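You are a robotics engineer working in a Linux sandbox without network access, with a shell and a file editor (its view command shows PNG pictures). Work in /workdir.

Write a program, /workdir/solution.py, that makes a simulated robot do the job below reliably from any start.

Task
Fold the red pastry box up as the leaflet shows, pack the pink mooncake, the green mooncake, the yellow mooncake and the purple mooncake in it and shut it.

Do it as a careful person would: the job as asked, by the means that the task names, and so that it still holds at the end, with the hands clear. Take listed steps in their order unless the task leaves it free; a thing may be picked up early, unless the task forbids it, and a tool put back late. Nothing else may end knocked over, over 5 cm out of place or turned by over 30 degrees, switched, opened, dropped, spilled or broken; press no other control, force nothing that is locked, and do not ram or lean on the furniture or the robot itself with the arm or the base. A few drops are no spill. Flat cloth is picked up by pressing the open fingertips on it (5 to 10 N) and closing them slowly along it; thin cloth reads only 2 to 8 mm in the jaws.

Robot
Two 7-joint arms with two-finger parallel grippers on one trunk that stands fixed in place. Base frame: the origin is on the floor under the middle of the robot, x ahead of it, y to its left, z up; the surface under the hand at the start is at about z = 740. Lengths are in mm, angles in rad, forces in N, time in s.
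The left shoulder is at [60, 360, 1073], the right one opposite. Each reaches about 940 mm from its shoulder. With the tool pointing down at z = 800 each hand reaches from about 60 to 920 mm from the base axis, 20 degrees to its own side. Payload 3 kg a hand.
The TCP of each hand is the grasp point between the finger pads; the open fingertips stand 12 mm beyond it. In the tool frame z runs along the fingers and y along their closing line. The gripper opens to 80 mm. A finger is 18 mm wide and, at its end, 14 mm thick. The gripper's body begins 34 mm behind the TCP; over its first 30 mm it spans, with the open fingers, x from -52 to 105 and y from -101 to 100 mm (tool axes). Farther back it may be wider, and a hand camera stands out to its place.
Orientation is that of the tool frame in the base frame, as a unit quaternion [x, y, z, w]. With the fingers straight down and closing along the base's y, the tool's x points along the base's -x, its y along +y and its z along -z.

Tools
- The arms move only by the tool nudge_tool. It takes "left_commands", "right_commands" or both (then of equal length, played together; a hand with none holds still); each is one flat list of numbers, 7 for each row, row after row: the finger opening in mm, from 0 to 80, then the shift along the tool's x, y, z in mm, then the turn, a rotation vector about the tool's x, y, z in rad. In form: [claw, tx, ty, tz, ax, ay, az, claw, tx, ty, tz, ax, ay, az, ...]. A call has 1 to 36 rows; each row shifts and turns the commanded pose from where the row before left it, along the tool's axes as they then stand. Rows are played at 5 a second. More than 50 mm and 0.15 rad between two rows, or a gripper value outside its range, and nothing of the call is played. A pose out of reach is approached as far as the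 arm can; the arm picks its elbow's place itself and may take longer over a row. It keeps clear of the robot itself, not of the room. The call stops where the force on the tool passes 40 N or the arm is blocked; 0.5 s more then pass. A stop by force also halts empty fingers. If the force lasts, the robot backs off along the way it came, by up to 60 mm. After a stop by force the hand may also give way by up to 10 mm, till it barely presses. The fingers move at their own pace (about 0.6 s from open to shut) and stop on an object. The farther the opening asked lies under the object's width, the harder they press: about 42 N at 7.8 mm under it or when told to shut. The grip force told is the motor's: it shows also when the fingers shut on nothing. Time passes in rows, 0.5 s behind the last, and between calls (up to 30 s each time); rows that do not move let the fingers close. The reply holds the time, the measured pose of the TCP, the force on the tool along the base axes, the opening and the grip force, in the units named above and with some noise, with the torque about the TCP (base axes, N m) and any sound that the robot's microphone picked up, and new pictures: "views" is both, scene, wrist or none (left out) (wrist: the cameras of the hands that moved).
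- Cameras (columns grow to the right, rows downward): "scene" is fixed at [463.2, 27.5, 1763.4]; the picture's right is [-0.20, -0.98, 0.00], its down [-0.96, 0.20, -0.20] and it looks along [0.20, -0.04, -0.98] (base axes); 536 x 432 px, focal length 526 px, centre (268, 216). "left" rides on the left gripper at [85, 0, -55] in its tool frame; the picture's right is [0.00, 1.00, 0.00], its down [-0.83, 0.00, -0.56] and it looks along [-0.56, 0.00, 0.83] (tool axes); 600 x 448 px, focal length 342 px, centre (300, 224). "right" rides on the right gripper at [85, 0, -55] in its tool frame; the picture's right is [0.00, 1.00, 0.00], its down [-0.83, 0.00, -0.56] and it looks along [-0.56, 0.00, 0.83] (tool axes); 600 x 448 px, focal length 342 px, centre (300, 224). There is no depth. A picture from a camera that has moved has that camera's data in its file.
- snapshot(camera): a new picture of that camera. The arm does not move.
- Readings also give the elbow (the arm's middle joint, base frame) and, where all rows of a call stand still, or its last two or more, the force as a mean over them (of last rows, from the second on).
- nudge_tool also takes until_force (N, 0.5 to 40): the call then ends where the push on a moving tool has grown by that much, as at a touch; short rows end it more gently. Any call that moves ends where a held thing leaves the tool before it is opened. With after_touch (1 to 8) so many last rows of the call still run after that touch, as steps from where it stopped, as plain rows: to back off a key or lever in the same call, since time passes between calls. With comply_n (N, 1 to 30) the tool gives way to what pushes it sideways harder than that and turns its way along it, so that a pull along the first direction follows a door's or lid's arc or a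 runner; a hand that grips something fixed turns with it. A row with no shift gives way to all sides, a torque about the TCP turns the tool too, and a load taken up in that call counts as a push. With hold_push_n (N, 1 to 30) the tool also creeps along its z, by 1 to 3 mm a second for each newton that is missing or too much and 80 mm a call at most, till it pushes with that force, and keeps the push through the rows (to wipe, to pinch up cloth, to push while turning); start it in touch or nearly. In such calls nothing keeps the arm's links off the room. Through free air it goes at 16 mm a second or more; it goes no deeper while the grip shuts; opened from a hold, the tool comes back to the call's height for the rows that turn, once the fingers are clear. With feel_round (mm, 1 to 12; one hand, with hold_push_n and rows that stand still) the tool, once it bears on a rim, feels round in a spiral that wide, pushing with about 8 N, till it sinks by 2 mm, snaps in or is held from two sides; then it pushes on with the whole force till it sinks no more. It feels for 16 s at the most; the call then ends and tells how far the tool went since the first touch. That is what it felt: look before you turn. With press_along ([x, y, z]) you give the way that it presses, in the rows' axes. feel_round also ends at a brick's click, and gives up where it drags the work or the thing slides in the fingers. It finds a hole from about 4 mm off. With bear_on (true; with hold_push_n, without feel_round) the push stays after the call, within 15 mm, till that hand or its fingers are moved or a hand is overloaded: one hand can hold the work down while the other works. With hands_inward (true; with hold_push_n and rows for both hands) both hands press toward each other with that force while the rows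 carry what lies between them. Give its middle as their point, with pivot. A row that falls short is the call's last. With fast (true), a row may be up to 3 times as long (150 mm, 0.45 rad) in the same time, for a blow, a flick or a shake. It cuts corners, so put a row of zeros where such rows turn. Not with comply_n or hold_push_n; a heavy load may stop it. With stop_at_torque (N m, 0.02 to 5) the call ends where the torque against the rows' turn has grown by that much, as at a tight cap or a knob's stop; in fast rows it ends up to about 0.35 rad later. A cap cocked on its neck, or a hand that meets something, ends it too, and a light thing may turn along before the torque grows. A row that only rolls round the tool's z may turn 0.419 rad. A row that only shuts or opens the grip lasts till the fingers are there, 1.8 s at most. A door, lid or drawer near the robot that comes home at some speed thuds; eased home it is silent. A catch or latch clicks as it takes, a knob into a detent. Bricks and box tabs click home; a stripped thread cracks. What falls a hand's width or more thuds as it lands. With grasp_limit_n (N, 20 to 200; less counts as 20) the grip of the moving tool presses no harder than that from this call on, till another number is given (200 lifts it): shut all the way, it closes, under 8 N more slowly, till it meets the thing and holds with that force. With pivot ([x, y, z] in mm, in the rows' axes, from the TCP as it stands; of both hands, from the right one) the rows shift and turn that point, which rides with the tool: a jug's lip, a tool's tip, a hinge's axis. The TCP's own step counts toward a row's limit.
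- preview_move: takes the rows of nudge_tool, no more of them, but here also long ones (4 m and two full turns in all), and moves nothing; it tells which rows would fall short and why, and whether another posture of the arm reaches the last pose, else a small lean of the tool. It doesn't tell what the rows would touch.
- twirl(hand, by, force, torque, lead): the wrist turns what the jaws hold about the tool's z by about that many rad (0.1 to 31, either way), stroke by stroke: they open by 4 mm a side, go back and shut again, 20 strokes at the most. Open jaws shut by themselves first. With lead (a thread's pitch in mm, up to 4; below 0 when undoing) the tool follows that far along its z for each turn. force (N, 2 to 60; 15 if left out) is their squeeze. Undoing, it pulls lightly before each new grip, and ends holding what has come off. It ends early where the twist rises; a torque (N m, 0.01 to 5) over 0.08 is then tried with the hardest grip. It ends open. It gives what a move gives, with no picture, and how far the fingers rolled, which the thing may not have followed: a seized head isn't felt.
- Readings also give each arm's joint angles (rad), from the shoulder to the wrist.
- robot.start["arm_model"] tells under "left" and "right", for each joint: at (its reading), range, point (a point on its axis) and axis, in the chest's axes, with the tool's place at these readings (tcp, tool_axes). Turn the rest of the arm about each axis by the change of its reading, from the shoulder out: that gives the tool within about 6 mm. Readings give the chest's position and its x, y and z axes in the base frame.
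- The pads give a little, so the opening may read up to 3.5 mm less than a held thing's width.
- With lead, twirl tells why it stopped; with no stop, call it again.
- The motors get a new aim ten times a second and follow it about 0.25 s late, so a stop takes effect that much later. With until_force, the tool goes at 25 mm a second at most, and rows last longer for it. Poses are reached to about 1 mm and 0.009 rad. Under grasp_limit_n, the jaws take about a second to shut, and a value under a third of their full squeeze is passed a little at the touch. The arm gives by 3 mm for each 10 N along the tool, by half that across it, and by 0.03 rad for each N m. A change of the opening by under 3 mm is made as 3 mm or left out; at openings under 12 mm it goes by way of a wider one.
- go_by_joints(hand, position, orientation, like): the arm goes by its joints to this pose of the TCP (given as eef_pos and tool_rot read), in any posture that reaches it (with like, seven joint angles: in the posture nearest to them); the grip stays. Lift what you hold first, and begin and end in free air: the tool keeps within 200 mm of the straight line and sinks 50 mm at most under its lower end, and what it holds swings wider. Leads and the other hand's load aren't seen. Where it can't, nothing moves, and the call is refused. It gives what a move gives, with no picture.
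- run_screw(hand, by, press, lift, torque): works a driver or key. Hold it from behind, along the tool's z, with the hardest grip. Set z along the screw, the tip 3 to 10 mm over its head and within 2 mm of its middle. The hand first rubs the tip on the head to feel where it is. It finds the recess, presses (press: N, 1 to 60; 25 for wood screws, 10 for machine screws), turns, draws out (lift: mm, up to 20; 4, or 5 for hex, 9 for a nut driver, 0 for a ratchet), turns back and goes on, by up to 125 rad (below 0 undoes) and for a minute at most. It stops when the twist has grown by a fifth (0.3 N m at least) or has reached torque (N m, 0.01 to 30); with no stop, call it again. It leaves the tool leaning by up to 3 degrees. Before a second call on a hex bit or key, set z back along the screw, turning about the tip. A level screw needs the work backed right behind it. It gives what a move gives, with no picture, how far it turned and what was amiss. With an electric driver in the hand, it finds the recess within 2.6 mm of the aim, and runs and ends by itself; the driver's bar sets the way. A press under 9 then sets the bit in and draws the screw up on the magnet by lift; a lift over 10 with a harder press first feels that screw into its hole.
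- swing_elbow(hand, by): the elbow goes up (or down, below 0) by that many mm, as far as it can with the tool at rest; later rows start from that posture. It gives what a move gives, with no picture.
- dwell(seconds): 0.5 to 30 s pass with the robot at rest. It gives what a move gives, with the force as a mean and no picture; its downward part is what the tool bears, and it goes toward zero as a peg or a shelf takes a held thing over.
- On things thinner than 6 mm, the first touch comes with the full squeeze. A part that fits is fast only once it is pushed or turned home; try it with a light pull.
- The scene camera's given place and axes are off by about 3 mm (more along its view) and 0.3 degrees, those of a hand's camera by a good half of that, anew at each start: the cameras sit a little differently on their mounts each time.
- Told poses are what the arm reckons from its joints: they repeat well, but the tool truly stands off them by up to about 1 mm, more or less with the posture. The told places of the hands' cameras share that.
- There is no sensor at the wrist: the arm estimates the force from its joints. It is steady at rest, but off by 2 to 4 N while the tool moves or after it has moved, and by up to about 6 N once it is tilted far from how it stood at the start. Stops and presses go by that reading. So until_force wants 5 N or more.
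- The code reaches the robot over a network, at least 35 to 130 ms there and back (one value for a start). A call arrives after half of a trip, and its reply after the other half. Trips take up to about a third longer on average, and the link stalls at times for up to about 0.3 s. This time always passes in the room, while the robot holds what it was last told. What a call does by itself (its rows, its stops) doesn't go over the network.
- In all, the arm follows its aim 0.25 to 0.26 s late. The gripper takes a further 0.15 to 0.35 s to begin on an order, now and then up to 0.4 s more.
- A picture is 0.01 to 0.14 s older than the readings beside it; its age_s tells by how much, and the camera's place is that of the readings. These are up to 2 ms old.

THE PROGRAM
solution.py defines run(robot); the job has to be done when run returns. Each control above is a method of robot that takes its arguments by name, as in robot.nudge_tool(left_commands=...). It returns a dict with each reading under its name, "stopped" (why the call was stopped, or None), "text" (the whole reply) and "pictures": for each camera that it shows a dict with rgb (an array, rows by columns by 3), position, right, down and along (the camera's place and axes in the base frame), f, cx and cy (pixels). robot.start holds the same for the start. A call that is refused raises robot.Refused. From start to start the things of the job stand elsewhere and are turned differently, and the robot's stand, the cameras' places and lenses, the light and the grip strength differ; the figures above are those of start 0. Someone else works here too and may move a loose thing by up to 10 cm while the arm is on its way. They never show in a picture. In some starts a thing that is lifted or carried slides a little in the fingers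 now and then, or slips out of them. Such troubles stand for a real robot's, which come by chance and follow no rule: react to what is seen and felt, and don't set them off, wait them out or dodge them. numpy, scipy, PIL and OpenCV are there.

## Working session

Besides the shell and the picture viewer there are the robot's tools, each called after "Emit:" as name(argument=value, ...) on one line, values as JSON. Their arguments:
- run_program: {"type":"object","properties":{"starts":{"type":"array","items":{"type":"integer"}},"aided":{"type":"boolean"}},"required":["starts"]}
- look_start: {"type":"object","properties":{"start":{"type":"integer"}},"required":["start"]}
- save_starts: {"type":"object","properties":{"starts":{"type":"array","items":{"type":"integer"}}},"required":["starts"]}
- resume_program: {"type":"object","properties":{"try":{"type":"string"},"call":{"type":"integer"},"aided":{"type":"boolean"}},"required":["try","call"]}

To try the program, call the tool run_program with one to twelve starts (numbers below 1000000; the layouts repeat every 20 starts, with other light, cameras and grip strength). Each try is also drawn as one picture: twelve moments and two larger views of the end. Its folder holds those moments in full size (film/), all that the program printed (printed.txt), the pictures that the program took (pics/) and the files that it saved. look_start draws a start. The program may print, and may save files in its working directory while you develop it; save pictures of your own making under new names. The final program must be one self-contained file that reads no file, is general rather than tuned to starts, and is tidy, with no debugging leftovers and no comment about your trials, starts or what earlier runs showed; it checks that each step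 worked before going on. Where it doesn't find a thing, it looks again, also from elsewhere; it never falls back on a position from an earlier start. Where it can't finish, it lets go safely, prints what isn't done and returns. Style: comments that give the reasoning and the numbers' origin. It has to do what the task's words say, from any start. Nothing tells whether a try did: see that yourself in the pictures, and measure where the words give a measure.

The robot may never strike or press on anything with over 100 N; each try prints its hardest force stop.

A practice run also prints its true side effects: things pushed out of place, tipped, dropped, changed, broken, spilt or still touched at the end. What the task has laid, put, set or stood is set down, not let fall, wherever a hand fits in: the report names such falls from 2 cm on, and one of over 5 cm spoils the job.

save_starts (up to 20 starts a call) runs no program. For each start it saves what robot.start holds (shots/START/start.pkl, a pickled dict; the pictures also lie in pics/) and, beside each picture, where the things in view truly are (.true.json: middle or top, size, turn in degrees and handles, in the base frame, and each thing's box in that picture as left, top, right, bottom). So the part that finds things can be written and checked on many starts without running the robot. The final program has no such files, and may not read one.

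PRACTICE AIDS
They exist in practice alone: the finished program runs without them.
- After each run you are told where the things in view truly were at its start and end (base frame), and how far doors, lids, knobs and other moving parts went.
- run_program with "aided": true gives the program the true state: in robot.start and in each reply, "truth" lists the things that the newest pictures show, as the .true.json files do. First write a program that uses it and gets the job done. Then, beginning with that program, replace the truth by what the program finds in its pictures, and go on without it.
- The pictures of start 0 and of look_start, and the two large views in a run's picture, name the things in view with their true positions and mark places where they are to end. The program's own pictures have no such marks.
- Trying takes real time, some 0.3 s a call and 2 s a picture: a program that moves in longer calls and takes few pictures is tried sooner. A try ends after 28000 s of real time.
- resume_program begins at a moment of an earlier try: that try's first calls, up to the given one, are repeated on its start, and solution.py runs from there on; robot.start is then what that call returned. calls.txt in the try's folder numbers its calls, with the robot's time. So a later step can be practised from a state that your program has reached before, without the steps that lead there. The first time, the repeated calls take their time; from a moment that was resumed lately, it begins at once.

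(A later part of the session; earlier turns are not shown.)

```bash
cd /workdir && ls && wc -l src/*.py && cat src/c_rig.py
```

```text
__pycache__
box.py
col.py
dev.py
ed.py
job.py
lastpics.py
lay.py
lg
lib0.py
lib1.py
lib2.py
mk
mock.py
mont.py
mp.py
outl.py
ov.py
pics
runs
shots
smoke.py
solution.py
src
st
start0
t1.py
t2.py
t3.py
t4.py
t5.py
t6.py
t7.py
tc.py
tl.py
tr.py
tv.py
v
vis0.py
whole.py
  188 src/a_model.py
  309 src/b_vision.py
  177 src/c_rig.py
  111 src/d_plan.py
  452 src/e_job.py
  323 src/f_pack.py
 1560 total
# -------------------------------------------------------------------------------------- moving

def twist(hand, pose):
    """How far the wrist is turned from the middle of its range, which ends at about 164."""
    x, _, z = pose.R.T
    level_x = x - (z - Z) * x[2] / (z[2] - 1)
    arm = pose.p - SHOULDER[hand]
    turn = np.degrees(np.arctan2(-level_x[1], -level_x[0]) - np.arctan2(arm[1], arm[0]))
    return wrapped(turn + (45 if hand == "left" else -45))


def stretch(hand, p, z_axis):
    """How far the arm is stretched with its TCP at p; straight, it measures 719.

    The wrist's middle lies 210 behind the TCP and 88 off the tool's axis.
    """
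    wrist = p - 210 * z_axis - SHOULDER[hand]
    along = (wrist * z_axis).sum(axis=-1)
    return np.hypot(along, np.sqrt((wrist ** 2).sum(axis=-1) - along ** 2) - 88)


class Rig:
    """The two arms, moved by absolute poses, and the cameras."""

    def __init__(self, robot):
        self.robot, self.reply, self.heard = robot, robot.start, ""
        self.mounts = {camera: np.zeros(8) for camera in MOUNT_SPREAD}
        # The rows are relative to the commanded pose, which differs from the measured one in touch.
        self.aim = {h: self.measured(h)._replace(w=80.0) for h in HANDS}

    def measured(self, hand):
        return Pose(np.add(self.reply[f"{hand}_eef_pos"], [*self.mounts[hand][6:], 0]),
                    Rotation.from_quat(self.reply[f"{hand}_tool_rot"]).as_matrix(),
                    self.reply[f"{hand}_width"])

    def force(self, hand):
        return np.array(self.reply[f"{hand}_wrist_force"], float)

    def squeeze(self, hand):
        return self.reply[f"{hand}_grasp_force"]

    def steady_squeeze(self, hand):
        """The grip force as a mean, since single readings of a light touch scatter by 0.4 N."""
        if self.squeeze(hand) < 0.25:
            return 0.0
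        readings = []
        for _ in range(3):
            self.dwell(0.5)
            readings.append(self.squeeze(hand))
        return np.mean(readings)

    def give(self, hand):
        """How far the hand is held back from its commanded place."""
        return self.measured(hand).p - self.aim[hand].p

    def settle(self, hand):
        self.aim[hand] = self.measured(hand)._replace(w=self.aim[hand].w)

    def view(self, camera):
        return View(camera, self.robot.snapshot(camera=camera)["pictures"][camera],
                    self.mounts[camera])

    def dwell(self, seconds):
        self.reply = self.robot.dwell(seconds=seconds)

    def steps(self, paths, step):
        """The paths cut into rows of at most `step` mm and 0.13 rad: a pose for each hand."""
        last, rows = self.aim, []
        for poses in zip(*paths.values()):
            goal = dict(zip(paths, poses))
            shift = {h: goal[h].p - last[h].p for h in goal}
            turn = {h: turn_between(last[h].R, goal[h].R) for h in goal}
            count = int(max(max(np.linalg.norm(shift[h]) / step, np.linalg.norm(turn[h]) / 0.13)
                            for h in goal) - 1e-6) + 1
            rows += [{h: Pose(last[h].p + shift[h] * k, last[h].R @ turned(turn[h] * k), goal[h].w)
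                      for h in goal} for k in np.arange(1, count + 1) / count]
            last = goal
        return rows

    def play(self, paths, step=40.0, **options):
        """Move the hands together through their equally long lists of poses."""
        rows = self.steps(paths, step)
        while rows:
            batch, rows = rows[:36], rows[36:]
            before, commands = dict(self.aim), {f"{h}_commands": [] for h in paths}
            for row in batch:
                for h, pose in row.items():
                    was, self.aim[h] = self.aim[h], pose
                    commands[f"{h}_commands"] += [float(x) for x in (
                        pose.w, *was.R.T @ (pose.p - was.p), *turn_between(was.R, pose.R))]
            try:
                self.reply = self.robot.nudge_tool(**commands, **options)
            except self.robot.Refused as refusal:
                self.aim = before
                raise Trouble(str(refusal)) from refusal
            self.heard += str(self.reply.get("heard") or "")
            stop = self.reply["stopped"]
            if stop:
                for h in HANDS:
                    self.settle(h)
                if "left the tool" not in stop:
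                    raise Trouble(stop)
                # A light grip can set this stop off with nothing lost, so the rest of the way is
                # played; the callers look at what they hold.
                h = next(iter(paths))
                done = int(np.argmin([np.linalg.norm(row[h].p - self.aim[h].p) for row in batch]))
                rest = batch[done + 1:] + rows
                rows = self.steps({h: [row[h] for row in rest] for h in paths}, step)
            for h in paths:
                # A lag that no force explains means that the arm could not go there.
                if np.linalg.norm(self.give(h)) > 8 + np.linalg.norm(self.force(h)) / 1.5:
                    self.settle(h)
                    raise Trouble(f"the {h} hand did not get where it was sent")

    def move(self, hand, *poses, step=40.0, **options):
        self.play({hand: poses}, step, **options)

    def raised(self, hand, z):
        """The hand's pose with its TCP where fingertips at least z over the board would put it."""
        p, R, w = self.aim[hand]
        return Pose(np.array([p[0], p[1], max(p[2], BOARD_Z + TIP + z)]), R, w)

    def travel(self, goals, clear=80.0):
        """Go through free air, the fingertips at least `clear` over the board, and check it."""
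        paths = {}
        for hand, goal in goals.items():
            # In free air the measured pose is the commanded one: this drops the reckoning's drift.
            self.settle(hand)
            here = self.raised(hand, clear)
            over = Pose(np.array([*goal.p[:2], max(goal.p[2], BOARD_Z + TIP + clear)]), *goal[1:])
            # The wrist can't turn through its stop, so the turn is laid out the way round it allows.
            roll = np.radians(twist(hand, over) - twist(hand, here))
            lean = turn_between(turned(Z * roll) @ here.R, over.R)
            paths[hand] = [here] + [Pose(here.p + (over.p - here.p) * k,
                                         turned(Z * roll * k) @ here.R @ turned(lean * k), goal.w)
                                    for k in (1 / 3, 2 / 3, 1)] + [goal] * 2
        self.play(paths, step=30, grasp_limit_n=NO_GRIP_LIMIT)
        for hand, goal in goals.items():
            self.settle(hand)
            if (np.linalg.norm(self.aim[hand].p - goal.p) > 8
                    or np.linalg.norm(turn_between(goal.R, self.aim[hand].R)) > 0.06):
                raise Trouble(f"the {hand} hand did not get where it was sent")

    def hold(self, hand, pose, force, sideways=np.zeros(3)):
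        """Press the fingertips down on the card at this pose, and leave them pressing."""
        p, R, w = pose
        self.move(hand, Pose(p + 5 * Z, R, w), step=15)
        # Pressed down, the arm creeps outward; aiming a little back keeps the card in place.
        back = unit((SHOULDER[hand] - p) * [1, 1, 0])
        self.move(hand, Pose(p + (0.3 * back - Z) * 0.6 * force / STIFFNESS, R, w), step=4)
        lack = self.force(hand) - (force * Z - sideways)
        self.move(hand, Pose(self.aim[hand].p + lack / STIFFNESS, R, w))
        if self.force(hand)[2] < force / 2:
            raise Trouble("the holding hand found nothing to press on")

    def pinch(self, hand, thickness=CARD):
        """Shut the jaws lightly on card.  Under a grip limit they may take seconds to get there."""
        for _ in range(8):
            self.move(hand, *[self.aim[hand]._replace(w=0)] * 3, grasp_limit_n=CARD_GRIP)
            if self.squeeze(hand) > CARD_GRIP / 2 and self.measured(hand).w < thickness + 1.5:
                break
        if abs(self.measured(hand).w - thickness) > 1.5:
            raise Trouble("the jaws did not get hold of the card")

    def unpinch(self, hand):
        """Take the load off, since the arm would spring once the card is free, then open and rise."""
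        self.move(hand, self.aim[hand]._replace(p=self.measured(hand).p - 0.3 * Z), step=4)
        self.move(hand, self.aim[hand]._replace(w=24))
        self.move(hand, self.raised(hand, 105), step=20)

    def release(self, hand, clear=80.0):
        """Take the load off first, so that the arm's spring doesn't push the card aside."""
        _, R, w = self.aim[hand]
        self.move(hand, Pose(self.measured(hand).p + 2 * Z, R, w), step=15)
        self.move(hand, self.raised(hand, clear), step=20)
```

```bash
cd /workdir && cat src/f_pack.py
```

```text
    # --- packing

    def is_packed(self, colour):
        return (colour in self.cakes
                and np.abs(self.box.local(self.cakes[colour])[:2]).max() < SIDE_U - CAKE_RADIUS)

    def setting(self, hand, spot, z, w):
        """The pose over a spot in the tray.

        With the jaws on a diagonal the fingers find room in the corners and between the cakes.
        """
        poses = [self.box.pose((*spot, z), self.box.tool((u, v)), w) for u in (-1, 1) for v in (-1, 1)]
        return min(poses, key=lambda pose: abs(twist(hand, pose)))

    def free_spots(self, colour):
        taken = [self.box.local(self.cakes[c])[:2] for c in CAKES if c != colour and self.is_packed(c)]
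        return [s for s in SPOTS if all(np.linalg.norm(s - t) > 2 * CAKE_RADIUS - 8 for t in taken)]

    def seek(self, colour):
        for u, v in ((-110, 200), (-200, 260), (-40, 280), (-110, 140)):
            if colour in self.overview(u, v):
                return
        raise Trouble(f"the {colour} mooncake is not to be seen")

    def grasp_for(self, colour):
        """The hand that gets at the cake and the tray best, its pose round the cake, and its room."""
        cake = self.cakes[colour]
        axis, others = cake_seat(self.board, cake)[1], [p for c, p in self.cakes.items() if c != colour]
        options = []
        for hand in HANDS:
            room, pose = plan_grasp(hand, cake, axis, self.box, self.leaflet, others)
            farthest = max(stretch(hand, p, -Z) for p in (pose.p, self.box.point(0, 0, 30)))
            options.append((room - max(farthest - LONGEST_STRETCH, 0) - farthest / 20, hand, pose, room))
        return max(options, key=lambda option: option[0])[1:]

    def pick(self, colour, hand, pose):
        """Close in on the cake by sight, grip it lightly and lift it."""
        rig = self.rig
        other = HANDS[1 - HANDS.index(hand)]
        side = 1 if other == "left" else -1
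        rig.travel({other: self.parked(other, side * max(side * pose.p[1], side * self.box.origin[1]))})
        for height in (80, 35, 35, 35):
            rig.travel({hand: Pose(pose.p + height * Z, *pose[1:])}, clear=70 if height > 35 else 0)
            cake, before = self.sighting([rig.view(hand)], colour), self.cakes[colour]
            if cake is None:
                raise Trouble(f"the {colour} mooncake is not where it was")
            self.cakes[colour] = cake
            moved = np.linalg.norm(cake - before)
            if moved > 8:
                raise Trouble(f"the {colour} mooncake has moved")
            pose = Pose(cake + TIP * Z, *pose[1:])
            if height == 35 and moved < 3:
                break
        rig.move(hand, pose, step=4, until_force=7)
        if not self.grip_softly(hand, pose):
            raise Trouble(f"the fingers get no hold on the {colour} mooncake")
        self.carrier, self.taken_at = hand, pose
        rig.move(hand, rig.raised(hand, CARRY_Z), step=15)
        self.check_held(colour)

    def grip_softly(self, hand, pose):
        """Find an opening that holds the cake at this pose without denting it, and lift it by 14.

        A cake weighs half a newton and dents at 7, and the jaws press with 20 once they are asked
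        for 1 mm less than they meet.  So the opening comes down by 0.3 at a time, each time from
        53, since a shorter stroke isn't made as asked.  A cake that is met askew is 48.6 wide.
        """
        rig, w, touches = self.rig, 48.6, 0
        while w > 42 and touches < 7:
            rig.move(hand, pose._replace(w=53))
            rig.move(hand, pose._replace(w=w))
            force = rig.steady_squeeze(hand)
            touches += bool(touches or force > 0.7)
            # The first touch may be one finger's alone, which only moves the cake to the middle.
            if (1.8 if touches < 2 else 0.9) < force < 7:
                # By 14 the pads would leave a cake that stays behind, and it couldn't fall far.
                rig.move(hand, Pose(pose.p + 14 * Z, pose.R, w), step=3)
                if rig.steady_squeeze(hand) > 0.7:
                    return True
                rig.move(hand, rig.aim[hand]._replace(w=CAKE_OPEN))
                rig.move(hand, pose, step=4, until_force=7)
            w += 0.45 if force >= 7 else -0.3
        rig.move(hand, pose)
        return False

    def check_held(self, colour):
        """See that the cake fills its place between the fingers; returns the picture."""
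        rig, hand = self.rig, self.carrier
        view, (p, R, _) = rig.view(hand), rig.measured(hand)
        due = np.zeros(view.size, np.uint8)
        cv2.fillConvexPoly(due, cv2.convexHull(np.int32(cake_silhouette(view, p + TIP * R[:, 2]))), 1)
        if view.shows(colour)[due > 0].mean() < 0.4:
            self.carrier = None
            raise Trouble(f"the {colour} mooncake is not in the hand")
        return view

    def set_down(self, pose):
        """Lower the cake to this pose, let it go and rise."""
        rig, hand = self.rig, self.carrier
        p, R, w = pose._replace(w=rig.aim[hand].w)
        rig.move(hand, Pose(p + (rig.aim[hand].p - p) * Z, R, w), Pose(p + 10 * Z, R, w), step=12)
        rig.move(hand, Pose(p - 0.5 * Z, R, w), step=3)
        rig.move(hand, Pose(p - 0.5 * Z, R, pose.w))
        self.carrier = None
        rig.move(hand, rig.raised(hand, 90), step=15)

    def pack(self, colour):
        rig = self.rig
        if not self.carrier:
            self.seek(colour)
            hand, pose, room = self.grasp_for(colour)
            # One that has slipped into the tray is set down anew, if the fingers fit round it.
            if self.is_packed(colour) and room < 0:
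                return
            self.pick(colour, hand, pose)
        hand, spots = self.carrier, self.free_spots(colour)
        if not spots:
            raise Trouble("the tray has no free place")
        # Each hand fills its own end of the tray first.
        spot = min(spots, key=lambda s: s[1] * (-1 if hand == self.box.rear else 1) - s[0] / 10)
        rig.travel({hand: self.setting(hand, spot, CARRY_Z, rig.aim[hand].w)}, clear=CARRY_Z)
        # The cake hides much of the box now, so this look only counts if the box has been moved.
        before = self.box
        self.refit([self.check_held(colour), rig.view("scene")])
        if np.linalg.norm(self.box.origin - before.origin) < 7:
            self.box = before
        self.set_down(self.setting(hand, spot, CARD + CAKE_HEIGHT / 2, 54))
        self.seek(colour)
        if not self.is_packed(colour):
            raise Trouble(f"the {colour} mooncake is not in the box")

    # --- shutting

    def behind_lid(self, v, z, lean):
        """Shut fingers behind the lid, by the edge of their tips that points to the tray."""
        return self.box.pose((0, v, z), self.box.tool((0, 1), (0, lean)), 0, (-FINGER_HALF, 0, TIP))

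    def across_lid(self, place, lean, w):
        """The jaws along the box, by the inner edge of the fingertip nearer to the front."""
        R = self.box.tool((-1, 0), (0, lean))
        return self.box.pose((0, *place), R, w, (0, -w / 2 * np.sign(R[:, 1] @ self.box.v), TIP))

    def room_to_pack_and_shut(self):
        def poses():
            rear, front = self.box.rear, self.box.front
            return ([(h, self.setting(h, s, 14, 54)) for h in HANDS for s in SPOTS]
                    + [(front, self.wall_hold(30)), (front, self.rim_hold()), (rear, self.behind_lid(290, 35, 38)),
                       (rear, self.across_lid((10, 56), 8, 80)), (rear, self.across_lid((20, 110), 45, 80))])

        self.make_room(poses)

    def wall_hold(self, w=0, z=43):
        """The front hand round the near wall's rim, leaning out of the other hand's way."""
        return self.box.pose((-SIDE_U, -25, z), self.box.tool((0, -1), (0, -46)), w, (0, 0, 6))

    def back_wall(self):
        """Break the back wall's crease in, lifting the lid by its near wing; the lid then stays ajar."""
        rig = self.rig

        def at(angle, w, r=124):
            # The grip lies r from the crease and 27 up the wing.  The wrist turns along only half
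            # way, or it would meet the other arm.
            place = (2 - WING_U, END_V + r * cos(angle) - 27 * sin(angle),
                     1.5 + r * sin(angle) + 27 * cos(angle))
            return self.box.pose(place, self.box.tool((0, 1), (0, -angle / 2)), w, (0, 0, 3))

        self.overview(creases=["back wall"])
        for colour in CAKES:
            if not self.is_packed(colour):
                self.pack(colour)
        rear, front, now = self.box.rear, self.box.front, self.box.angles["back wall"]
        # The crease is stiff enough to tip the whole tray up, so the tray is held down beside it.
        rig.travel({front: self.wall_hold(30), rear: at(now, 24, 123)}, clear=100)
        rig.pinch(front)
        rig.move(front, self.wall_hold(z=37), step=2)
        rig.pinch(rear)
        rig.move(rear, *[at(a, 0) for a in np.linspace(now, 54, 15)])
        rig.dwell(3)
        rig.move(rear, at(54, 20))
        rig.move(rear, at(54, 20, 170))
        rig.travel({rear: self.lookout(rear)})
        rig.unpinch(front)
        self.expect({"back wall": 15})
        self.overview(creases=["back wall"])
        if self.box.angles["back wall"] < 10:
            raise Trouble("the back wall does not stay up")

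    def raise_lid(self):
        """Feel for the lid's end from behind and push the back wall upright and the lid over."""
        rig, hand = self.rig, self.box.rear
        rig.travel({hand: self.behind_lid(310, 170, 10)})
        rig.travel({hand: self.behind_lid(290, 35, 38)}, clear=0)
        for v in np.arange(287.5, 255, -2.5):
            rig.move(hand, self.behind_lid(v, 35, 38))
            held_back = rig.give(hand) @ self.box.v
            if held_back > 1.5:
                break
        else:
            raise Trouble("the lid's end was not felt")
        # The end touches the finger's slanting back, `up` from its tip and 207.5 from the crease.
        tip, finger = np.array([v + held_back - END_V, 33.5]), np.array([sin(38), cos(38)])
        up = -tip @ finger + np.sqrt((tip @ finger) ** 2 - tip @ tip + 207.5 ** 2)
        start = np.degrees(np.arctan2(*(tip + up * finger)[::-1]))

        def at(wall, bend, r, lean):
            """The fingertip r along the lid, the back wall at `wall` and the lid bent by `bend`."""
            lid = wall + bend
            slope = max(lid, 90 - lean)
            return self.behind_lid(
                END_V + WALL * cos(wall) + LID * cos(lid) + 1.5 * sin(lid) - (LID - r) * cos(slope),
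                1.5 + WALL * sin(wall) + LID * sin(lid) - 1.5 * cos(lid) - (LID - r) * sin(slope), lean)

        rig.move(hand, *[at(a, min(8, a - start + 3), np.interp(a, [start, 50, 60, 88], [LID - up, 128, 128, 96]),
                            np.interp(a, [45, 75], [38, 48])) for a in np.linspace(start, 90, 16)[1:]])
        rig.move(hand, *[at(90, bend, 96, np.interp(bend, [20, 50], [48, 40])) for bend in range(11, 51, 3)])

    def lower_lid(self):
        """One finger presses the lid down, its mate keeps the back wall up; the other hand tucks the flap."""
        rig, box = self.rig, self.box
        rear, front = box.rear, box.front

        def on_lid(ajar, r):
            return np.array([END_V - r * cos(ajar) + 1.5 * sin(ajar), RIM + 0.2 + r * sin(ajar) + 1.5 * cos(ajar)])

        def clamp(ajar, gap=0.3):
            """One fingertip behind the back wall, 47 high, and the other one, 80 away, on the lid."""
            heel, way = np.array([END_V + 1.5 + gap, 47.0]), np.array([-cos(ajar), sin(ajar)])
            off = on_lid(ajar, 0) - heel
            toe = on_lid(ajar, -off @ way + np.sqrt((off @ way) ** 2 - off @ off + 80 ** 2))
            return self.across_lid(toe, np.degrees(np.arctan2(toe[1] - heel[1], heel[0] - toe[0])), 80)

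        def tucking(v, z):
            return box.pose((0, v, z), box.tool((0, -1), (0, -38)), 60, (-FINGER_HALF, 0, TIP))

        # The hand leans less than the lid while it opens, so that the heel passes over the crease.
        rig.move(rear, self.across_lid(on_lid(40, 87), 40, 0))
        rig.move(rear, *[self.across_lid(on_lid(40, 87 - 3 * k), 40 - 1.6 * k, 16 * k) for k in (1, 2, 3, 4, 5, 5)])
        rig.move(rear, clamp(40, 6), clamp(40, 4), clamp(38, 2), clamp(35, 1.5), clamp(33, 1), step=5)
        rig.move(front, self.rim_hold(61), tucking(-100, 80), tucking(-112, 90), step=10)
        rig.move(rear, *[clamp(ajar) for ajar in np.linspace(31, 20, 6)])
        # At 20 the flap's end hangs just over the front wall: it is pushed in and goes down behind it.
        rig.move(front, tucking(-85, 88), tucking(-65, 84), step=4)
        rig.play({front: [tucking(-65 - 0.65 * k, 84 - 3.1 * k) for k in range(1, 6)],
                  rear: [clamp(20 - 1.3 * k) for k in range(1, 6)]})
        rig.move(rear, clamp(12), clamp(10.5), clamp(9.5))
        rig.move(front, tucking(-82, 72), tucking(-115, 85), step=6)
        rig.move(rear, *[clamp(ajar) for ajar in np.linspace(8, -1.8, 8)])
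        rig.dwell(4)
        rig.move(rear, clamp(0, 2), clamp(3, 4), step=2)
        rig.move(rear, rig.raised(rear, 75), step=5)

    def shut(self):
        if self.box.angles["lid"]:
            raise Trouble("the lid has sprung open")
        self.pin(self.box.front, self.rim_hold, 22)
        self.raise_lid()
        self.expect({"back wall": 88, "lid": 92, "flap": 87})
        self.lower_lid()
        self.rig.dwell(5)
        self.look(HANDS, ["lid"])
        if self.box.angles["lid"] < 85:
            raise Trouble("the lid does not stay shut")

    # --- the whole

    def let_go(self):
        """Take both hands up and off the work.  Jaws that pinch card open first; a cake stays held."""
        rig = self.rig
        for hand in HANDS:
            now = rig.measured(hand)
            w = 24 if 1.5 < now.w < 20 and rig.squeeze(hand) > 1 else rig.aim[hand].w
            rig.move(hand, *[Pose(now.p + Z, rig.aim[hand].R, w)] * 4, step=10)
            rig.move(hand, rig.raised(hand, CARRY_Z if hand == self.carrier else 120), step=12)

    def give_up(self):
        """Put a cake that is still held back where it was taken, and clear the hands."""
        with suppress(Trouble):
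            if self.carrier:
                p, R, _ = self.taken_at
                self.rig.travel({self.carrier: Pose(p + 70 * Z, R, self.rig.aim[self.carrier].w)})
                self.set_down(self.taken_at)
        with suppress(Trouble):
            self.rig.travel({h: self.parked(h) for h in HANDS}, clear=120)

    def steps(self):
        yield "looking the table over", self.survey
        for side in (-1, 1):
            yield f"the {SIDE_NAME[side]} side wall", partial(self.side_wall, side)
        yield "the front ears", partial(self.ears, -1)
        yield "the back ears", partial(self.ears, 1)
        yield "the front wall", self.front_wall
        yield "setting the back ears", self.set_back_ears
        for side in (-1, 1):
            yield f"the {SIDE_NAME[side]} lid wing", partial(self.wing, side)
        yield "the lid's flap", self.lid_flap
        yield "placing the box for packing", self.room_to_pack_and_shut
        for colour in CAKES:
            yield f"packing the {colour} mooncake", partial(self.pack, colour)
        yield "the back wall", self.back_wall
        yield "shutting the lid", self.shut

    def attempt(self, name, step):
        """Do a step; after a mishap it starts again, with a fresh look at how things stand."""
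        for _ in range(4):
            try:
                step()
                return True
            except Trouble as trouble:
                print(f"{name}: {trouble}")
                with suppress(Trouble):
                    self.let_go()
        return False


def run(robot):
    job = Job(robot)
    steps = list(job.steps())
    for done, (name, step) in enumerate(steps):
        if not job.attempt(name, step):
            job.give_up()
            print("Not done:", ", ".join(name for name, _ in steps[done:]))
            return
    print("The box is folded, packed and shut.")
```

```bash
cd /workdir && cat src/e_job.py
```

```text
# ------------------------------------------------------------------------------------- the job

# Four cakes lie 7 apart round the middle of the tray, which the doubled front wall shifts by 2.
SPOTS = [np.array([u, 2.0 + v]) for u in (-27, 27) for v in (-27, 27)]
CARRY_Z = RIM + CAKE_HEIGHT / 2 + 9  # fingertips at this height take a cake over the rim

def finger_on_card(length, angle):
    """Where a fingertip holds a panel at this angle, 12 short of its end: (inside its crease, z).

    Up to upright the panel's end slides along the finger's slanting outer face (0.32 mm per mm);
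    beyond, the tip bears on the panel's back.
    """
    slant = 12 * 0.32
    if angle <= 90:
        return (2 - length) * cos(angle) - 1.5 * sin(angle) - slant, length * sin(angle) - 10.5
    r = length - 12
    return (-r * cos(angle) - 1.5 * sin(angle) - slant * max(0, 1 - (angle - 90) / 18),
            1.5 + r * sin(angle) - 1.5 * cos(angle))


def outer_edge(box, R, w, way):
    """The tool's point at the tip of the outer face of the finger that lies toward `way`."""
    return 0, (w / 2 + FINGER) * np.sign(R[:, 1] @ box.way(*way)), TIP


class Job:
    def __init__(self, robot):
        self.rig = Rig(robot)
        self.box = self.board = self.leaflet = None
        self.cakes = {}  # colour: the middle of the cake, as last seen
        self.carrier = self.taken_at = None  # the hand that holds a cake, and where it took it

    # --- looking

    def survey(self):
        """Find everything, and take the cameras' errors out by fitting several views at once."""
        rig = self.rig
        # From 330 over the board the two hand cameras together cover all that the arms reach.
        for x, y in ((430, 230), (330, 180), (520, 300)):
            rig.travel({h: Pose(np.array([x, s * y, 1080.0]), pointing_down([-1, 0, 0]), 80)
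                        for h, s in zip(HANDS, (1, -1))})
            views = [rig.view(camera) for camera in MOUNT_SPREAD]
            self.box, agreeing = fit_box(views, search_box(views, Box(580, 0, 90), 320, range(0, 360, 4)))
            if agreeing > 200:
                break
        else:
            raise Trouble("the flat box is not to be seen")
        self.board = find_board(views, self.box)
        self.leaflet = find_leaflet(views, self.board)
        # A mount's error turns with the hand while the blank stays, which tells the two apart.
        wide = list(views)
        for turn in (50, 0):
            rig.travel({h: self.lookout(h, turn) for h in HANDS})
            views += [rig.view(h) for h in HANDS]
        self.box, _ = fit_box(views, self.box, calibrate=True)
        self.note_cakes(wide)

    def lookout(self, hand, turn=0, back=0, u=-20):
        """A pose 200 over the hand's end of the box, from where its camera looks along it."""
        end, v = (1, 230 + back) if hand == self.box.rear else (-1, -60 - back)
        camera = sin(turn), end * cos(turn)
        return self.box.pose((u + 41 * camera[0], v + 41 * camera[1], 200), self.box.tool(camera), 80)

    def refit(self, views, creases=()):
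        """Bring the box's model up to date.  It may have been moved, so it is also searched for."""
        found = self.box
        for shift, turn in ((130, 30), (30, 6)):
            found = search_box(views, found, shift, found.place[2] + np.linspace(-turn, turn, 13))
        fits = []
        for box, favour in ((self.box, 1.2), (found, 1.0)):
            for crease in creases:
                box = box.folded({crease: likeliest_angle(views, box, crease)})
            box, agreeing = fit_box(views, box, creases)
            fits.append((favour * agreeing, box))
        agreeing, box = max(fits, key=lambda fit: fit[0])
        # The hands hide up to two thirds of the outline.
        if agreeing < 0.25 * sum(len(outline_points(view, box)[0]) for view in views):
            raise Trouble("the box is not to be seen")
        self.box = box

    def look(self, hands=HANDS, creases=(), **where):
        self.rig.travel({h: self.lookout(h, **where) for h in hands})
        self.refit([self.rig.view(h) for h in hands], creases)

    def expect(self, angles):
        self.box = self.box.folded(angles)

    def overview(self, u=-110, v=200, creases=()):
        """Look over the whole board from the robot's side."""
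        ends = zip(HANDS, np.array([v, -v]) * np.sign(self.board.v[1]))
        self.rig.travel({h: Pose(self.board.point(u, end, 280), pointing_down(-self.board.u), 80)
                         for h, end in ends})
        views = [self.rig.view(h) for h in HANDS]
        self.refit(views, creases)
        return self.note_cakes(views)

    def cake_height(self, place):
        """The height of the middle of a cake that lies at this place."""
        on_card = cKDTree(card_points(self.box)[:, :2]).query(self.box.local(place)[:2])[0] < 15
        return cake_seat(self.board, place)[0] + CARD * on_card

    def sighting(self, views, colour):
        """The cake's middle by the picture that shows it best; None if none shows over half."""
        found = [find_cake(v, colour, self.board, self.leaflet, self.cake_height) for v in views]
        found = [f for f in found if f and f[1] > 0.55]
        return min(found, key=lambda f: abs(f[1] - 1))[0] if found else None

    def note_cakes(self, views):
        seen = {c: place for c in CAKES if (place := self.sighting(views, c)) is not None}
        self.cakes.update(seen)
        return seen

    # --- making room and holding

    def make_room(self, poses, on_board=()):
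        """Slide the box over the board until the hands can take the poses that `poses()` lists."""
        rig = self.rig
        self.overview()
        for _ in range(4):
            box = self.box
            # A standing wall makes a sure handle.  The flat blank only follows pressing fingertips
            # by friction: some two thirds of the way, and not round a turn.
            flat = box.angles["near wall"] < 75
            if flat:
                hand, other, grip = box.rear, box.front, box.pose((0, 205, CARD), box.tool((-1, 0)), 80)
            else:
                hand, other, grip = box.front, box.rear, box.pose((-SIDE_U, 0, 30), box.tool((0, -1)), 24)
            loose = np.array([p for c, p in self.cakes.items() if not self.is_packed(c)])
            slide = plan_place(box, self.board, self.leaflet, loose, [*poses(), (hand, grip)], on_board,
                               may_turn=not flat)
            if slide is None:
                return
            way, about = box.way(slide[0].real, slide[0].imag), np.cross(box.u, box.v) * slide[1]
            rig.travel({hand: Pose(grip.p + 12 * flat * Z, *grip[1:]), other: self.parked(other)})
            if flat:
                rig.hold(hand, grip, 14)
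            else:
                rig.pinch(hand)
            p, R, w = rig.aim[hand]
            rig.move(hand, *[Pose(box.origin + way * k + turned(about * k) @ (p - box.origin), turned(about * k) @ R, w)
                             for k in np.linspace(0, 1.25 if flat else 1, 11)[1:]], step=8)
            rig.move(hand, rig.aim[hand]._replace(w=grip.w))
            rig.release(hand)
            self.box = Box(*(box.origin + way)[:2], box.place[2] + np.degrees(about[2]), box.angles)
            self.overview()

    def parked(self, hand, y=None):
        """A pose that leaves the other hand room to work at y (if none is given, over the box)."""
        side = 1 if hand == "left" else -1
        if y is None:
            y = self.box.origin[1] if self.box else 0
        return Pose(np.array([400, side * np.clip(side * y + 330, 200, 720), 1040]),
                    pointing_down([-1, side, 0]), 80)

    def pin(self, hand, pose, force, sideways=(0, 0), back=0, creases=()):
        """Hold the card down at `pose()`, and let the other hand look where it lies then."""
        other = HANDS[1 - HANDS.index(hand)]
        p, R, w = pose()
        self.rig.travel({hand: Pose(p + 15 * Z, R, w), other: self.lookout(other, back=back)}, clear=100)
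        self.rig.hold(hand, pose(), force, self.box.way(*sideways))
        self.refit([self.rig.view(other)], creases)
        if np.linalg.norm(pose().p - p) > 8:
            raise Trouble("the box is not where it was")

    def feel_edge(self, hand, at, expected, force):
        """Lay the fingertip on the board and lean it on the card's edge with about this force.

        `at(s, z)` is the pose with the fingertip s inside the crease.  Returns how far inside of
        `expected` the edge lies, and the z at which the tip just clears the board.
        """
        rig = self.rig
        rig.travel({hand: at(expected - 6, 6)})
        rig.move(hand, at(expected - 6, 4), at(expected - 6, 2), at(expected - 6, 2))
        # The board is hard, and a fingertip that strikes or rubs it jolts the arm: so the tip comes
        # down slowly, only to learn the height, and then keeps 0.7 above it.
        for z in (-1.5, -3.5):
            rig.move(hand, at(expected - 6, z), step=0.5)
            if rig.give(hand)[2] > 0.5:
                break
        z += rig.give(hand)[2] + 0.7
        if not -2 < z < 3:
            raise Trouble("the fingertip did not come down on the board")
        rig.move(hand, at(expected - 6, z))
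        # The hand's lag tells the force more finely than the force reading: 1 mm for 3 N.
        inward, lag, s, held_back = at(1, 0).p - at(0, 0).p, force / 3, expected - 0.5, 0
        for _ in range(4):
            s += lag + 1 - max(held_back, 0)
            rig.move(hand, at(s, z), step=1.5)
            held_back = -rig.give(hand) @ inward
            if held_back > lag:
                break
        if held_back < 1.5:
            raise Trouble("the card's edge is not where it was seen")
        return s - held_back - expected, z

    def prise(self, hand, at, length):
        """Lift a flat panel to 45 by leaning on its edge, which the finger takes along."""
        off, z = self.feel_edge(hand, at, -length, 9)
        self.rig.move(hand, *[at(off - length * cos(a) + 6 * (1 - a / 140), z + length * sin(a))
                              for a in range(3, 49, 3)])

    def crease(self, hand, at, length, top):
        """Get under a panel that stands a little open and bend it over to `top`.

        Card springs back: held for 3 s, a crease keeps about 0.63 of its bend beyond 11.  Past 142
        the panel nears the crease's limit, and the finger goes slowly.
        """
        rig = self.rig
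        rig.move(hand, at(-length - 3, 5), at(6 - length, 6), at(9 - length, 14), step=8)
        angles = [*np.linspace(45, min(top, 142), 10), *np.arange(144, top + 0.5)]
        rig.move(hand, *[at(*finger_on_card(length, a)) for a in angles], step=12)
        rig.dwell(3)
        rig.move(hand, *[at(*finger_on_card(length, a)) for a in np.linspace(top, 65, 5)],
                 at(-0.7 * length, 0.6 * length), at(-0.7 * length, 75), step=25)

    # --- folding, in the leaflet's order

    def side_panel(self, name, side, hinge, length, hold_v, top, least):
        """Stand a side wall or a lid wing up, while the rear hand holds the card at hold_v."""
        rig = self.rig

        def holding():
            # The hand leans away to leave the other one room.
            return self.box.pose((0, hold_v, CARD), self.box.tool((0, 1), (0, 25)), 80)

        def at(s, z, lean=0.0):
            R = self.box.tool((0, -1), (side * lean, 0))
            return self.box.pose((side * (hinge[0] - s), hinge[1], z), R, 0,
                                 outer_edge(self.box, R, 0, (-side, 0)))

        def prising(s, z):
            # On the far side the wrist leans inward at first, away from the leaflet.
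            return at(s, z, -6 * max(1 - z / length, 0) if side > 0 else 0)

        self.make_room(lambda: [(self.box.rear, holding()), (self.box.front, prising(-length - 6, 0)),
                                (self.box.front, at(length, 15))],
                       [(side * (hinge[0] + length), hinge[1])])
        rear, front = self.box.rear, self.box.front
        self.pin(rear, holding, 28, (-4, 0))
        for _ in range(3):
            if self.box.angles[name] < 20:
                self.prise(front, prising, length)
                rig.move(front, at(-length - 3, 0.55 * length), step=8)
            else:
                rig.travel({front: prising(-length - 3, 20)})
            self.crease(front, at, length, top)
            # Bent so far over, a wall pushes its ears against the card and splays them.
            ears = [c for c in CREASES if PANELS[c].parent == name]
            self.expect({name: 90, **dict.fromkeys(ears, -18)})
            # Edge-on the panel would not show, so it is looked at from across the box.
            self.look([front], [name, *ears], u=-40 * side)
            if self.box.angles[name] > least:
                return rig.release(rear)
        raise Trouble(f"the {name} does not stay up")

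    def side_wall(self, side):
        self.side_panel(f"{SIDE_NAME[side]} wall", side, (SIDE_U, 45), WALL, 165, 168, 82)

    def wing(self, side):
        # A wing that leans outward would come down on the wall's rim when the lid shuts.
        self.side_panel(f"{SIDE_NAME[side]} wing", side, (WING_U, 193), WING, 313, 170, 88)

    def ears(self, end):
        """Take each ear at this end between the fingers, from above, and swing it in."""
        rig = self.rig
        names = {s: f"{SIDE_NAME[s]} {'back' if end > 0 else 'front'} ear" for s in (1, -1)}
        hand, holder = (self.box.rear, self.box.front)[::end]

        def holding():
            return self.box.pose((0, -178 if end > 0 else 200, CARD), self.box.tool((0, -end)), 80)

        def fork(side, angle, w=4.0, z=31.5):
            """The fingers 43 from the ear's crease; of the wrist's two ways, the one with room."""
            def along(a, sense):
                way = np.array([-side * sin(a), end * cos(a)])
                return self.box.pose((*([side * SIDE_U, end * EAR_V] + 43 * way), z), self.box.tool(sense * way), w)

            middle, sense = min((abs(twist(hand, along(73, s))), s) for s in (1, -1))
            pose = along(angle, sense)
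            turn = twist(hand, along(73, sense)) + wrapped(twist(hand, pose) - twist(hand, along(73, sense)))
            # Near its stop the wrist lags, and the jaws open enough to let the ear lie askew.
            lag = turn - np.clip(turn, -158, 158)
            return Pose(pose.p, turned(Z * np.radians(-lag)) @ pose.R, w + 0.4 * abs(lag))

        self.make_room(lambda: [(holder, holding())]
                       + [(hand, fork(s, a, w)) for s in names for a, w in ((-25, 56), (146, 4))])
        self.pin(holder, holding, 20, creases=list(names.values()))
        for side, name in names.items():
            for _ in range(3):
                now = self.box.angles[name]
                if now > 60:
                    break
                rig.travel({hand: fork(side, now, 50)}, clear=75)
                rig.move(hand, fork(side, now))
                rig.move(hand, *[fork(side, a) for a in np.linspace(now, 146, 25)], step=15)
                rig.dwell(3)
                rig.move(hand, *[fork(side, a) for a in np.linspace(146, 88, 9)], fork(side, 88, 24))
                rig.move(hand, fork(side, 88, 24), fork(side, 88, 24, 75))
                # Folded in, an ear shows red on red; one that was missed still sticks out.
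                self.expect({name: 82})
                self.look([hand], [name])
            else:
                raise Trouble(f"the {name} does not stay in")
        rig.release(holder)

    def front_wall(self):
        """Raise the front wall, turn its inner half down over the ears and press the tabs home."""
        rig = self.rig

        def holding(w=0, z=43):
            # Inside the tray there is no room, so the rear hand takes the far wall by its rim.
            return self.box.pose((SIDE_U, 58, z), self.box.tool((0, 1), (0, 40)), w, (0, 0, 6))

        def inner(v, z, w=0):
            R = self.box.tool((-1, 0))
            return self.box.pose((0, v, z), R, w, outer_edge(self.box, R, w, (0, 1)))

        def lift(angles, off, z):
            # The radius is 4 short of the panels' length, so that the finger keeps leaning on them.
            arc = [(a, 106 - a / 30) for a in angles]
            rig.move(front, *[inner(off - END_V - r * cos(a), z + r * sin(a)) for a, r in arc])

        self.make_room(lambda: [(self.box.rear, holding()), (self.box.front, inner(INNER_END_V - 6, 0)),
                                (self.box.front, inner(-33, 14, 40))], [(0, INNER_END_V)])
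        rear, front = self.box.rear, self.box.front
        rig.travel({rear: holding(30), front: self.lookout(front)}, clear=100)
        rig.pinch(rear)
        rig.move(rear, holding(z=38), step=2)
        self.refit([rig.view(front)], ["front wall", "wall top"])
        _, end_v, end_z = self.box.shape()["inner wall"][0]
        if end_z < 20:
            # The finger takes the flat end along by friction alone and can lose it.  A first lift
            # leaves the end some 10 off the board, which gives the second one a sure hold.
            # More than 5 N would curl the three panels up instead of lifting them as one.
            lift([*range(2, 31, 2), *[30] * 10, 22, 14, 6], *self.feel_edge(front, inner, INNER_END_V, 5))
            rig.move(front, inner(INNER_END_V - 10, 10))
            lift(range(2, 73, 2), *self.feel_edge(front, inner, INNER_END_V, 5))
        else:
            rig.travel({front: inner(end_v - 14, end_z - 14)})
            lift(np.arange(np.degrees(np.arctan2(end_z - 14, -END_V - end_v)), 73, 2), 0, 0)
        if likeliest_angle([rig.view(front)], self.box, "front wall") < 35:
            raise Trouble("the front wall slipped off the finger")
        # Upright, the wall stops at the ears and its upper half tips inward.  Then one finger keeps
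        # the wall up from outside while the other one takes the inner half over and down.
        rig.move(front, inner(-102, 84), *[inner(-82, 83, 40)] * 3, inner(-66, 77, 40), inner(-56, 68, 40),
                 inner(-37.5, 61, 40), step=8)
        rig.move(front, inner(-37.5, 25, 40), inner(-33, 14, 40), step=6)
        # The outer finger stays on the wall while the inner one comes back to it.
        rig.move(front, *[self.astride(14, w, w / 2 - 83) for w in (26, 19, 12) for _ in range(3)])
        rig.pinch(front, 3 * CARD)
        # The front wall's top pulls the side walls upright by their ears, so they are set free.
        rig.unpinch(rear)
        self.seat_tabs()
        self.expect({c: 90 for c in CREASES if "front" in c or c in ("wall top", "inner wall")})
        self.look(HANDS, ["front wall"])
        if abs(self.box.angles["front wall"] - 90) > 8:
            raise Trouble("the front wall's tabs did not take")

    def astride(self, z, w, v=-77):
        """The fingers on either side of the doubled front wall; at z = 10.5 the palm meets its top."""
        return self.box.pose((0, v, z), self.box.tool((-1, 0)), w)

    def seat_tabs(self):
        """Drive the inner wall's two tabs into their slots; they click at about 25 N."""
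        rig, hand = self.rig, self.box.front

        def bear_down(w, force):
            for z in np.arange(7.5, -7, -1.5):
                rig.move(hand, self.astride(z, w), step=2)
                if rig.force(hand)[2] > force:
                    break
            rig.move(hand, self.astride(14, w), step=4)

        rig.heard = ""
        for force in (26, 29, 31):
            # Pinched, the tabs stand over their slots and are drawn in; then, with the jaws a
            # little open, the palm presses the wall's top level.
            rig.pinch(hand, 3 * CARD)
            bear_down(0, force)
            rig.move(hand, self.astride(14, 14))
            bear_down(14, force)
            if rig.heard.count("click") >= 2:
                break
        rig.move(hand, self.astride(14, 24))
        rig.move(hand, self.astride(90, 24), step=20)

    def rim_hold(self, z=RIM + 1.5):
        """The front hand on the front wall's top, leaning out of the other hand's and the lid's way."""
        return self.box.pose((0, -79, z), self.box.tool((0, -1), (0, -45)), 60, (FINGER_HALF, 0, TIP))

    def set_back_ears(self):
        """Pinch each back ear toward its wall, so that it rests inside where the back wall comes."""
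        rig = self.rig

        def at(side, inside, gap, outer=86, z=28):
            """One finger outside the wall at u = outer, the other one `gap` from the wall."""
            return self.box.pose((side * (outer + SIDE_U - gap) / 2, EAR_V + FINGER_HALF - inside, z),
                                 self.box.tool((0, 1)), outer - SIDE_U + gap)

        self.make_room(lambda: [(self.box.front, self.rim_hold())] + [
            (self.box.rear, at(side, *how)) for side in (-1, 1) for how in ((42, 17), (-18, 38))])
        rear, front = self.box.rear, self.box.front
        self.pin(front, self.rim_hold, 22)
        for side in (-1, 1):
            by = partial(at, side)
            rig.travel({rear: by(-18, 38)})
            rig.move(rear, by(28, 38), by(36, 30, 83), by(42, 22, 80), *[by(42, 17, 79)] * 2, step=6)
            rig.dwell(3)
            rig.move(rear, by(40, 26, 82), by(28, 38), by(-6, 38), by(-6, 38, z=75), step=12)
            self.expect({f"{SIDE_NAME[side]} back ear": 93})
        # The ears now show red on red; had they not given way, the box would have slid instead.
        before = self.box.origin
        self.look([rear])
        rig.release(front)
        if np.linalg.norm(self.box.origin - before) > 12:
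            raise Trouble("the box slid away")

    def lid_flap(self):
        """The lid has no catch: its flap holds it by rubbing, so the flap must rest short of square."""
        rig = self.rig

        def holding():
            return self.box.pose((0, 141, CARD), self.box.tool((0, -1)), 80)

        def prising(s, z):
            R = self.box.tool((-1, 0), (0, np.interp(z, [13, 31], [-4, 5])))
            return self.box.pose((0, FLAP_V - s, z), R, 0, outer_edge(self.box, R, 0, (0, -1)))

        def bending(s, z):
            # Turned side-on and leaning back, the hand can pass over the crease beside the other one.
            R = self.box.tool((0, 1), (0, np.interp(s, [-25, 20], [0, 28])))
            return self.box.pose((0, FLAP_V - s, z), R, 0, (-FINGER_HALF, 0, TIP))

        self.make_room(lambda: [(self.box.front, holding())] + [
            (self.box.rear, pose) for pose in (prising(-FLAP - 12, 0), bending(-FLAP - 3, 5),
                                               bending(*finger_on_card(FLAP, 130)))], [(0, FLAP_V + FLAP)])
        rear, front = self.box.rear, self.box.front
        for top in (130, 130, 140):
            self.pin(front, holding, 26, (0, 4), back=70)
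            if self.box.angles["flap"] < 20:
                self.prise(rear, prising, FLAP)
                rig.move(rear, prising(-FLAP - 12, 31), step=15)
            rig.travel({rear: bending(-FLAP - 3, 20)}, clear=50)
            self.crease(rear, bending, FLAP, top)
            rig.release(front)
            self.expect({"flap": 74})
            self.overview(creases=["flap"])
            # From above, the pictures only tell whether it stands; its angle follows from the bend.
            if self.box.angles["flap"] > 62:
                return self.expect({"flap": 74})
        raise Trouble("the flap does not stay up")
```

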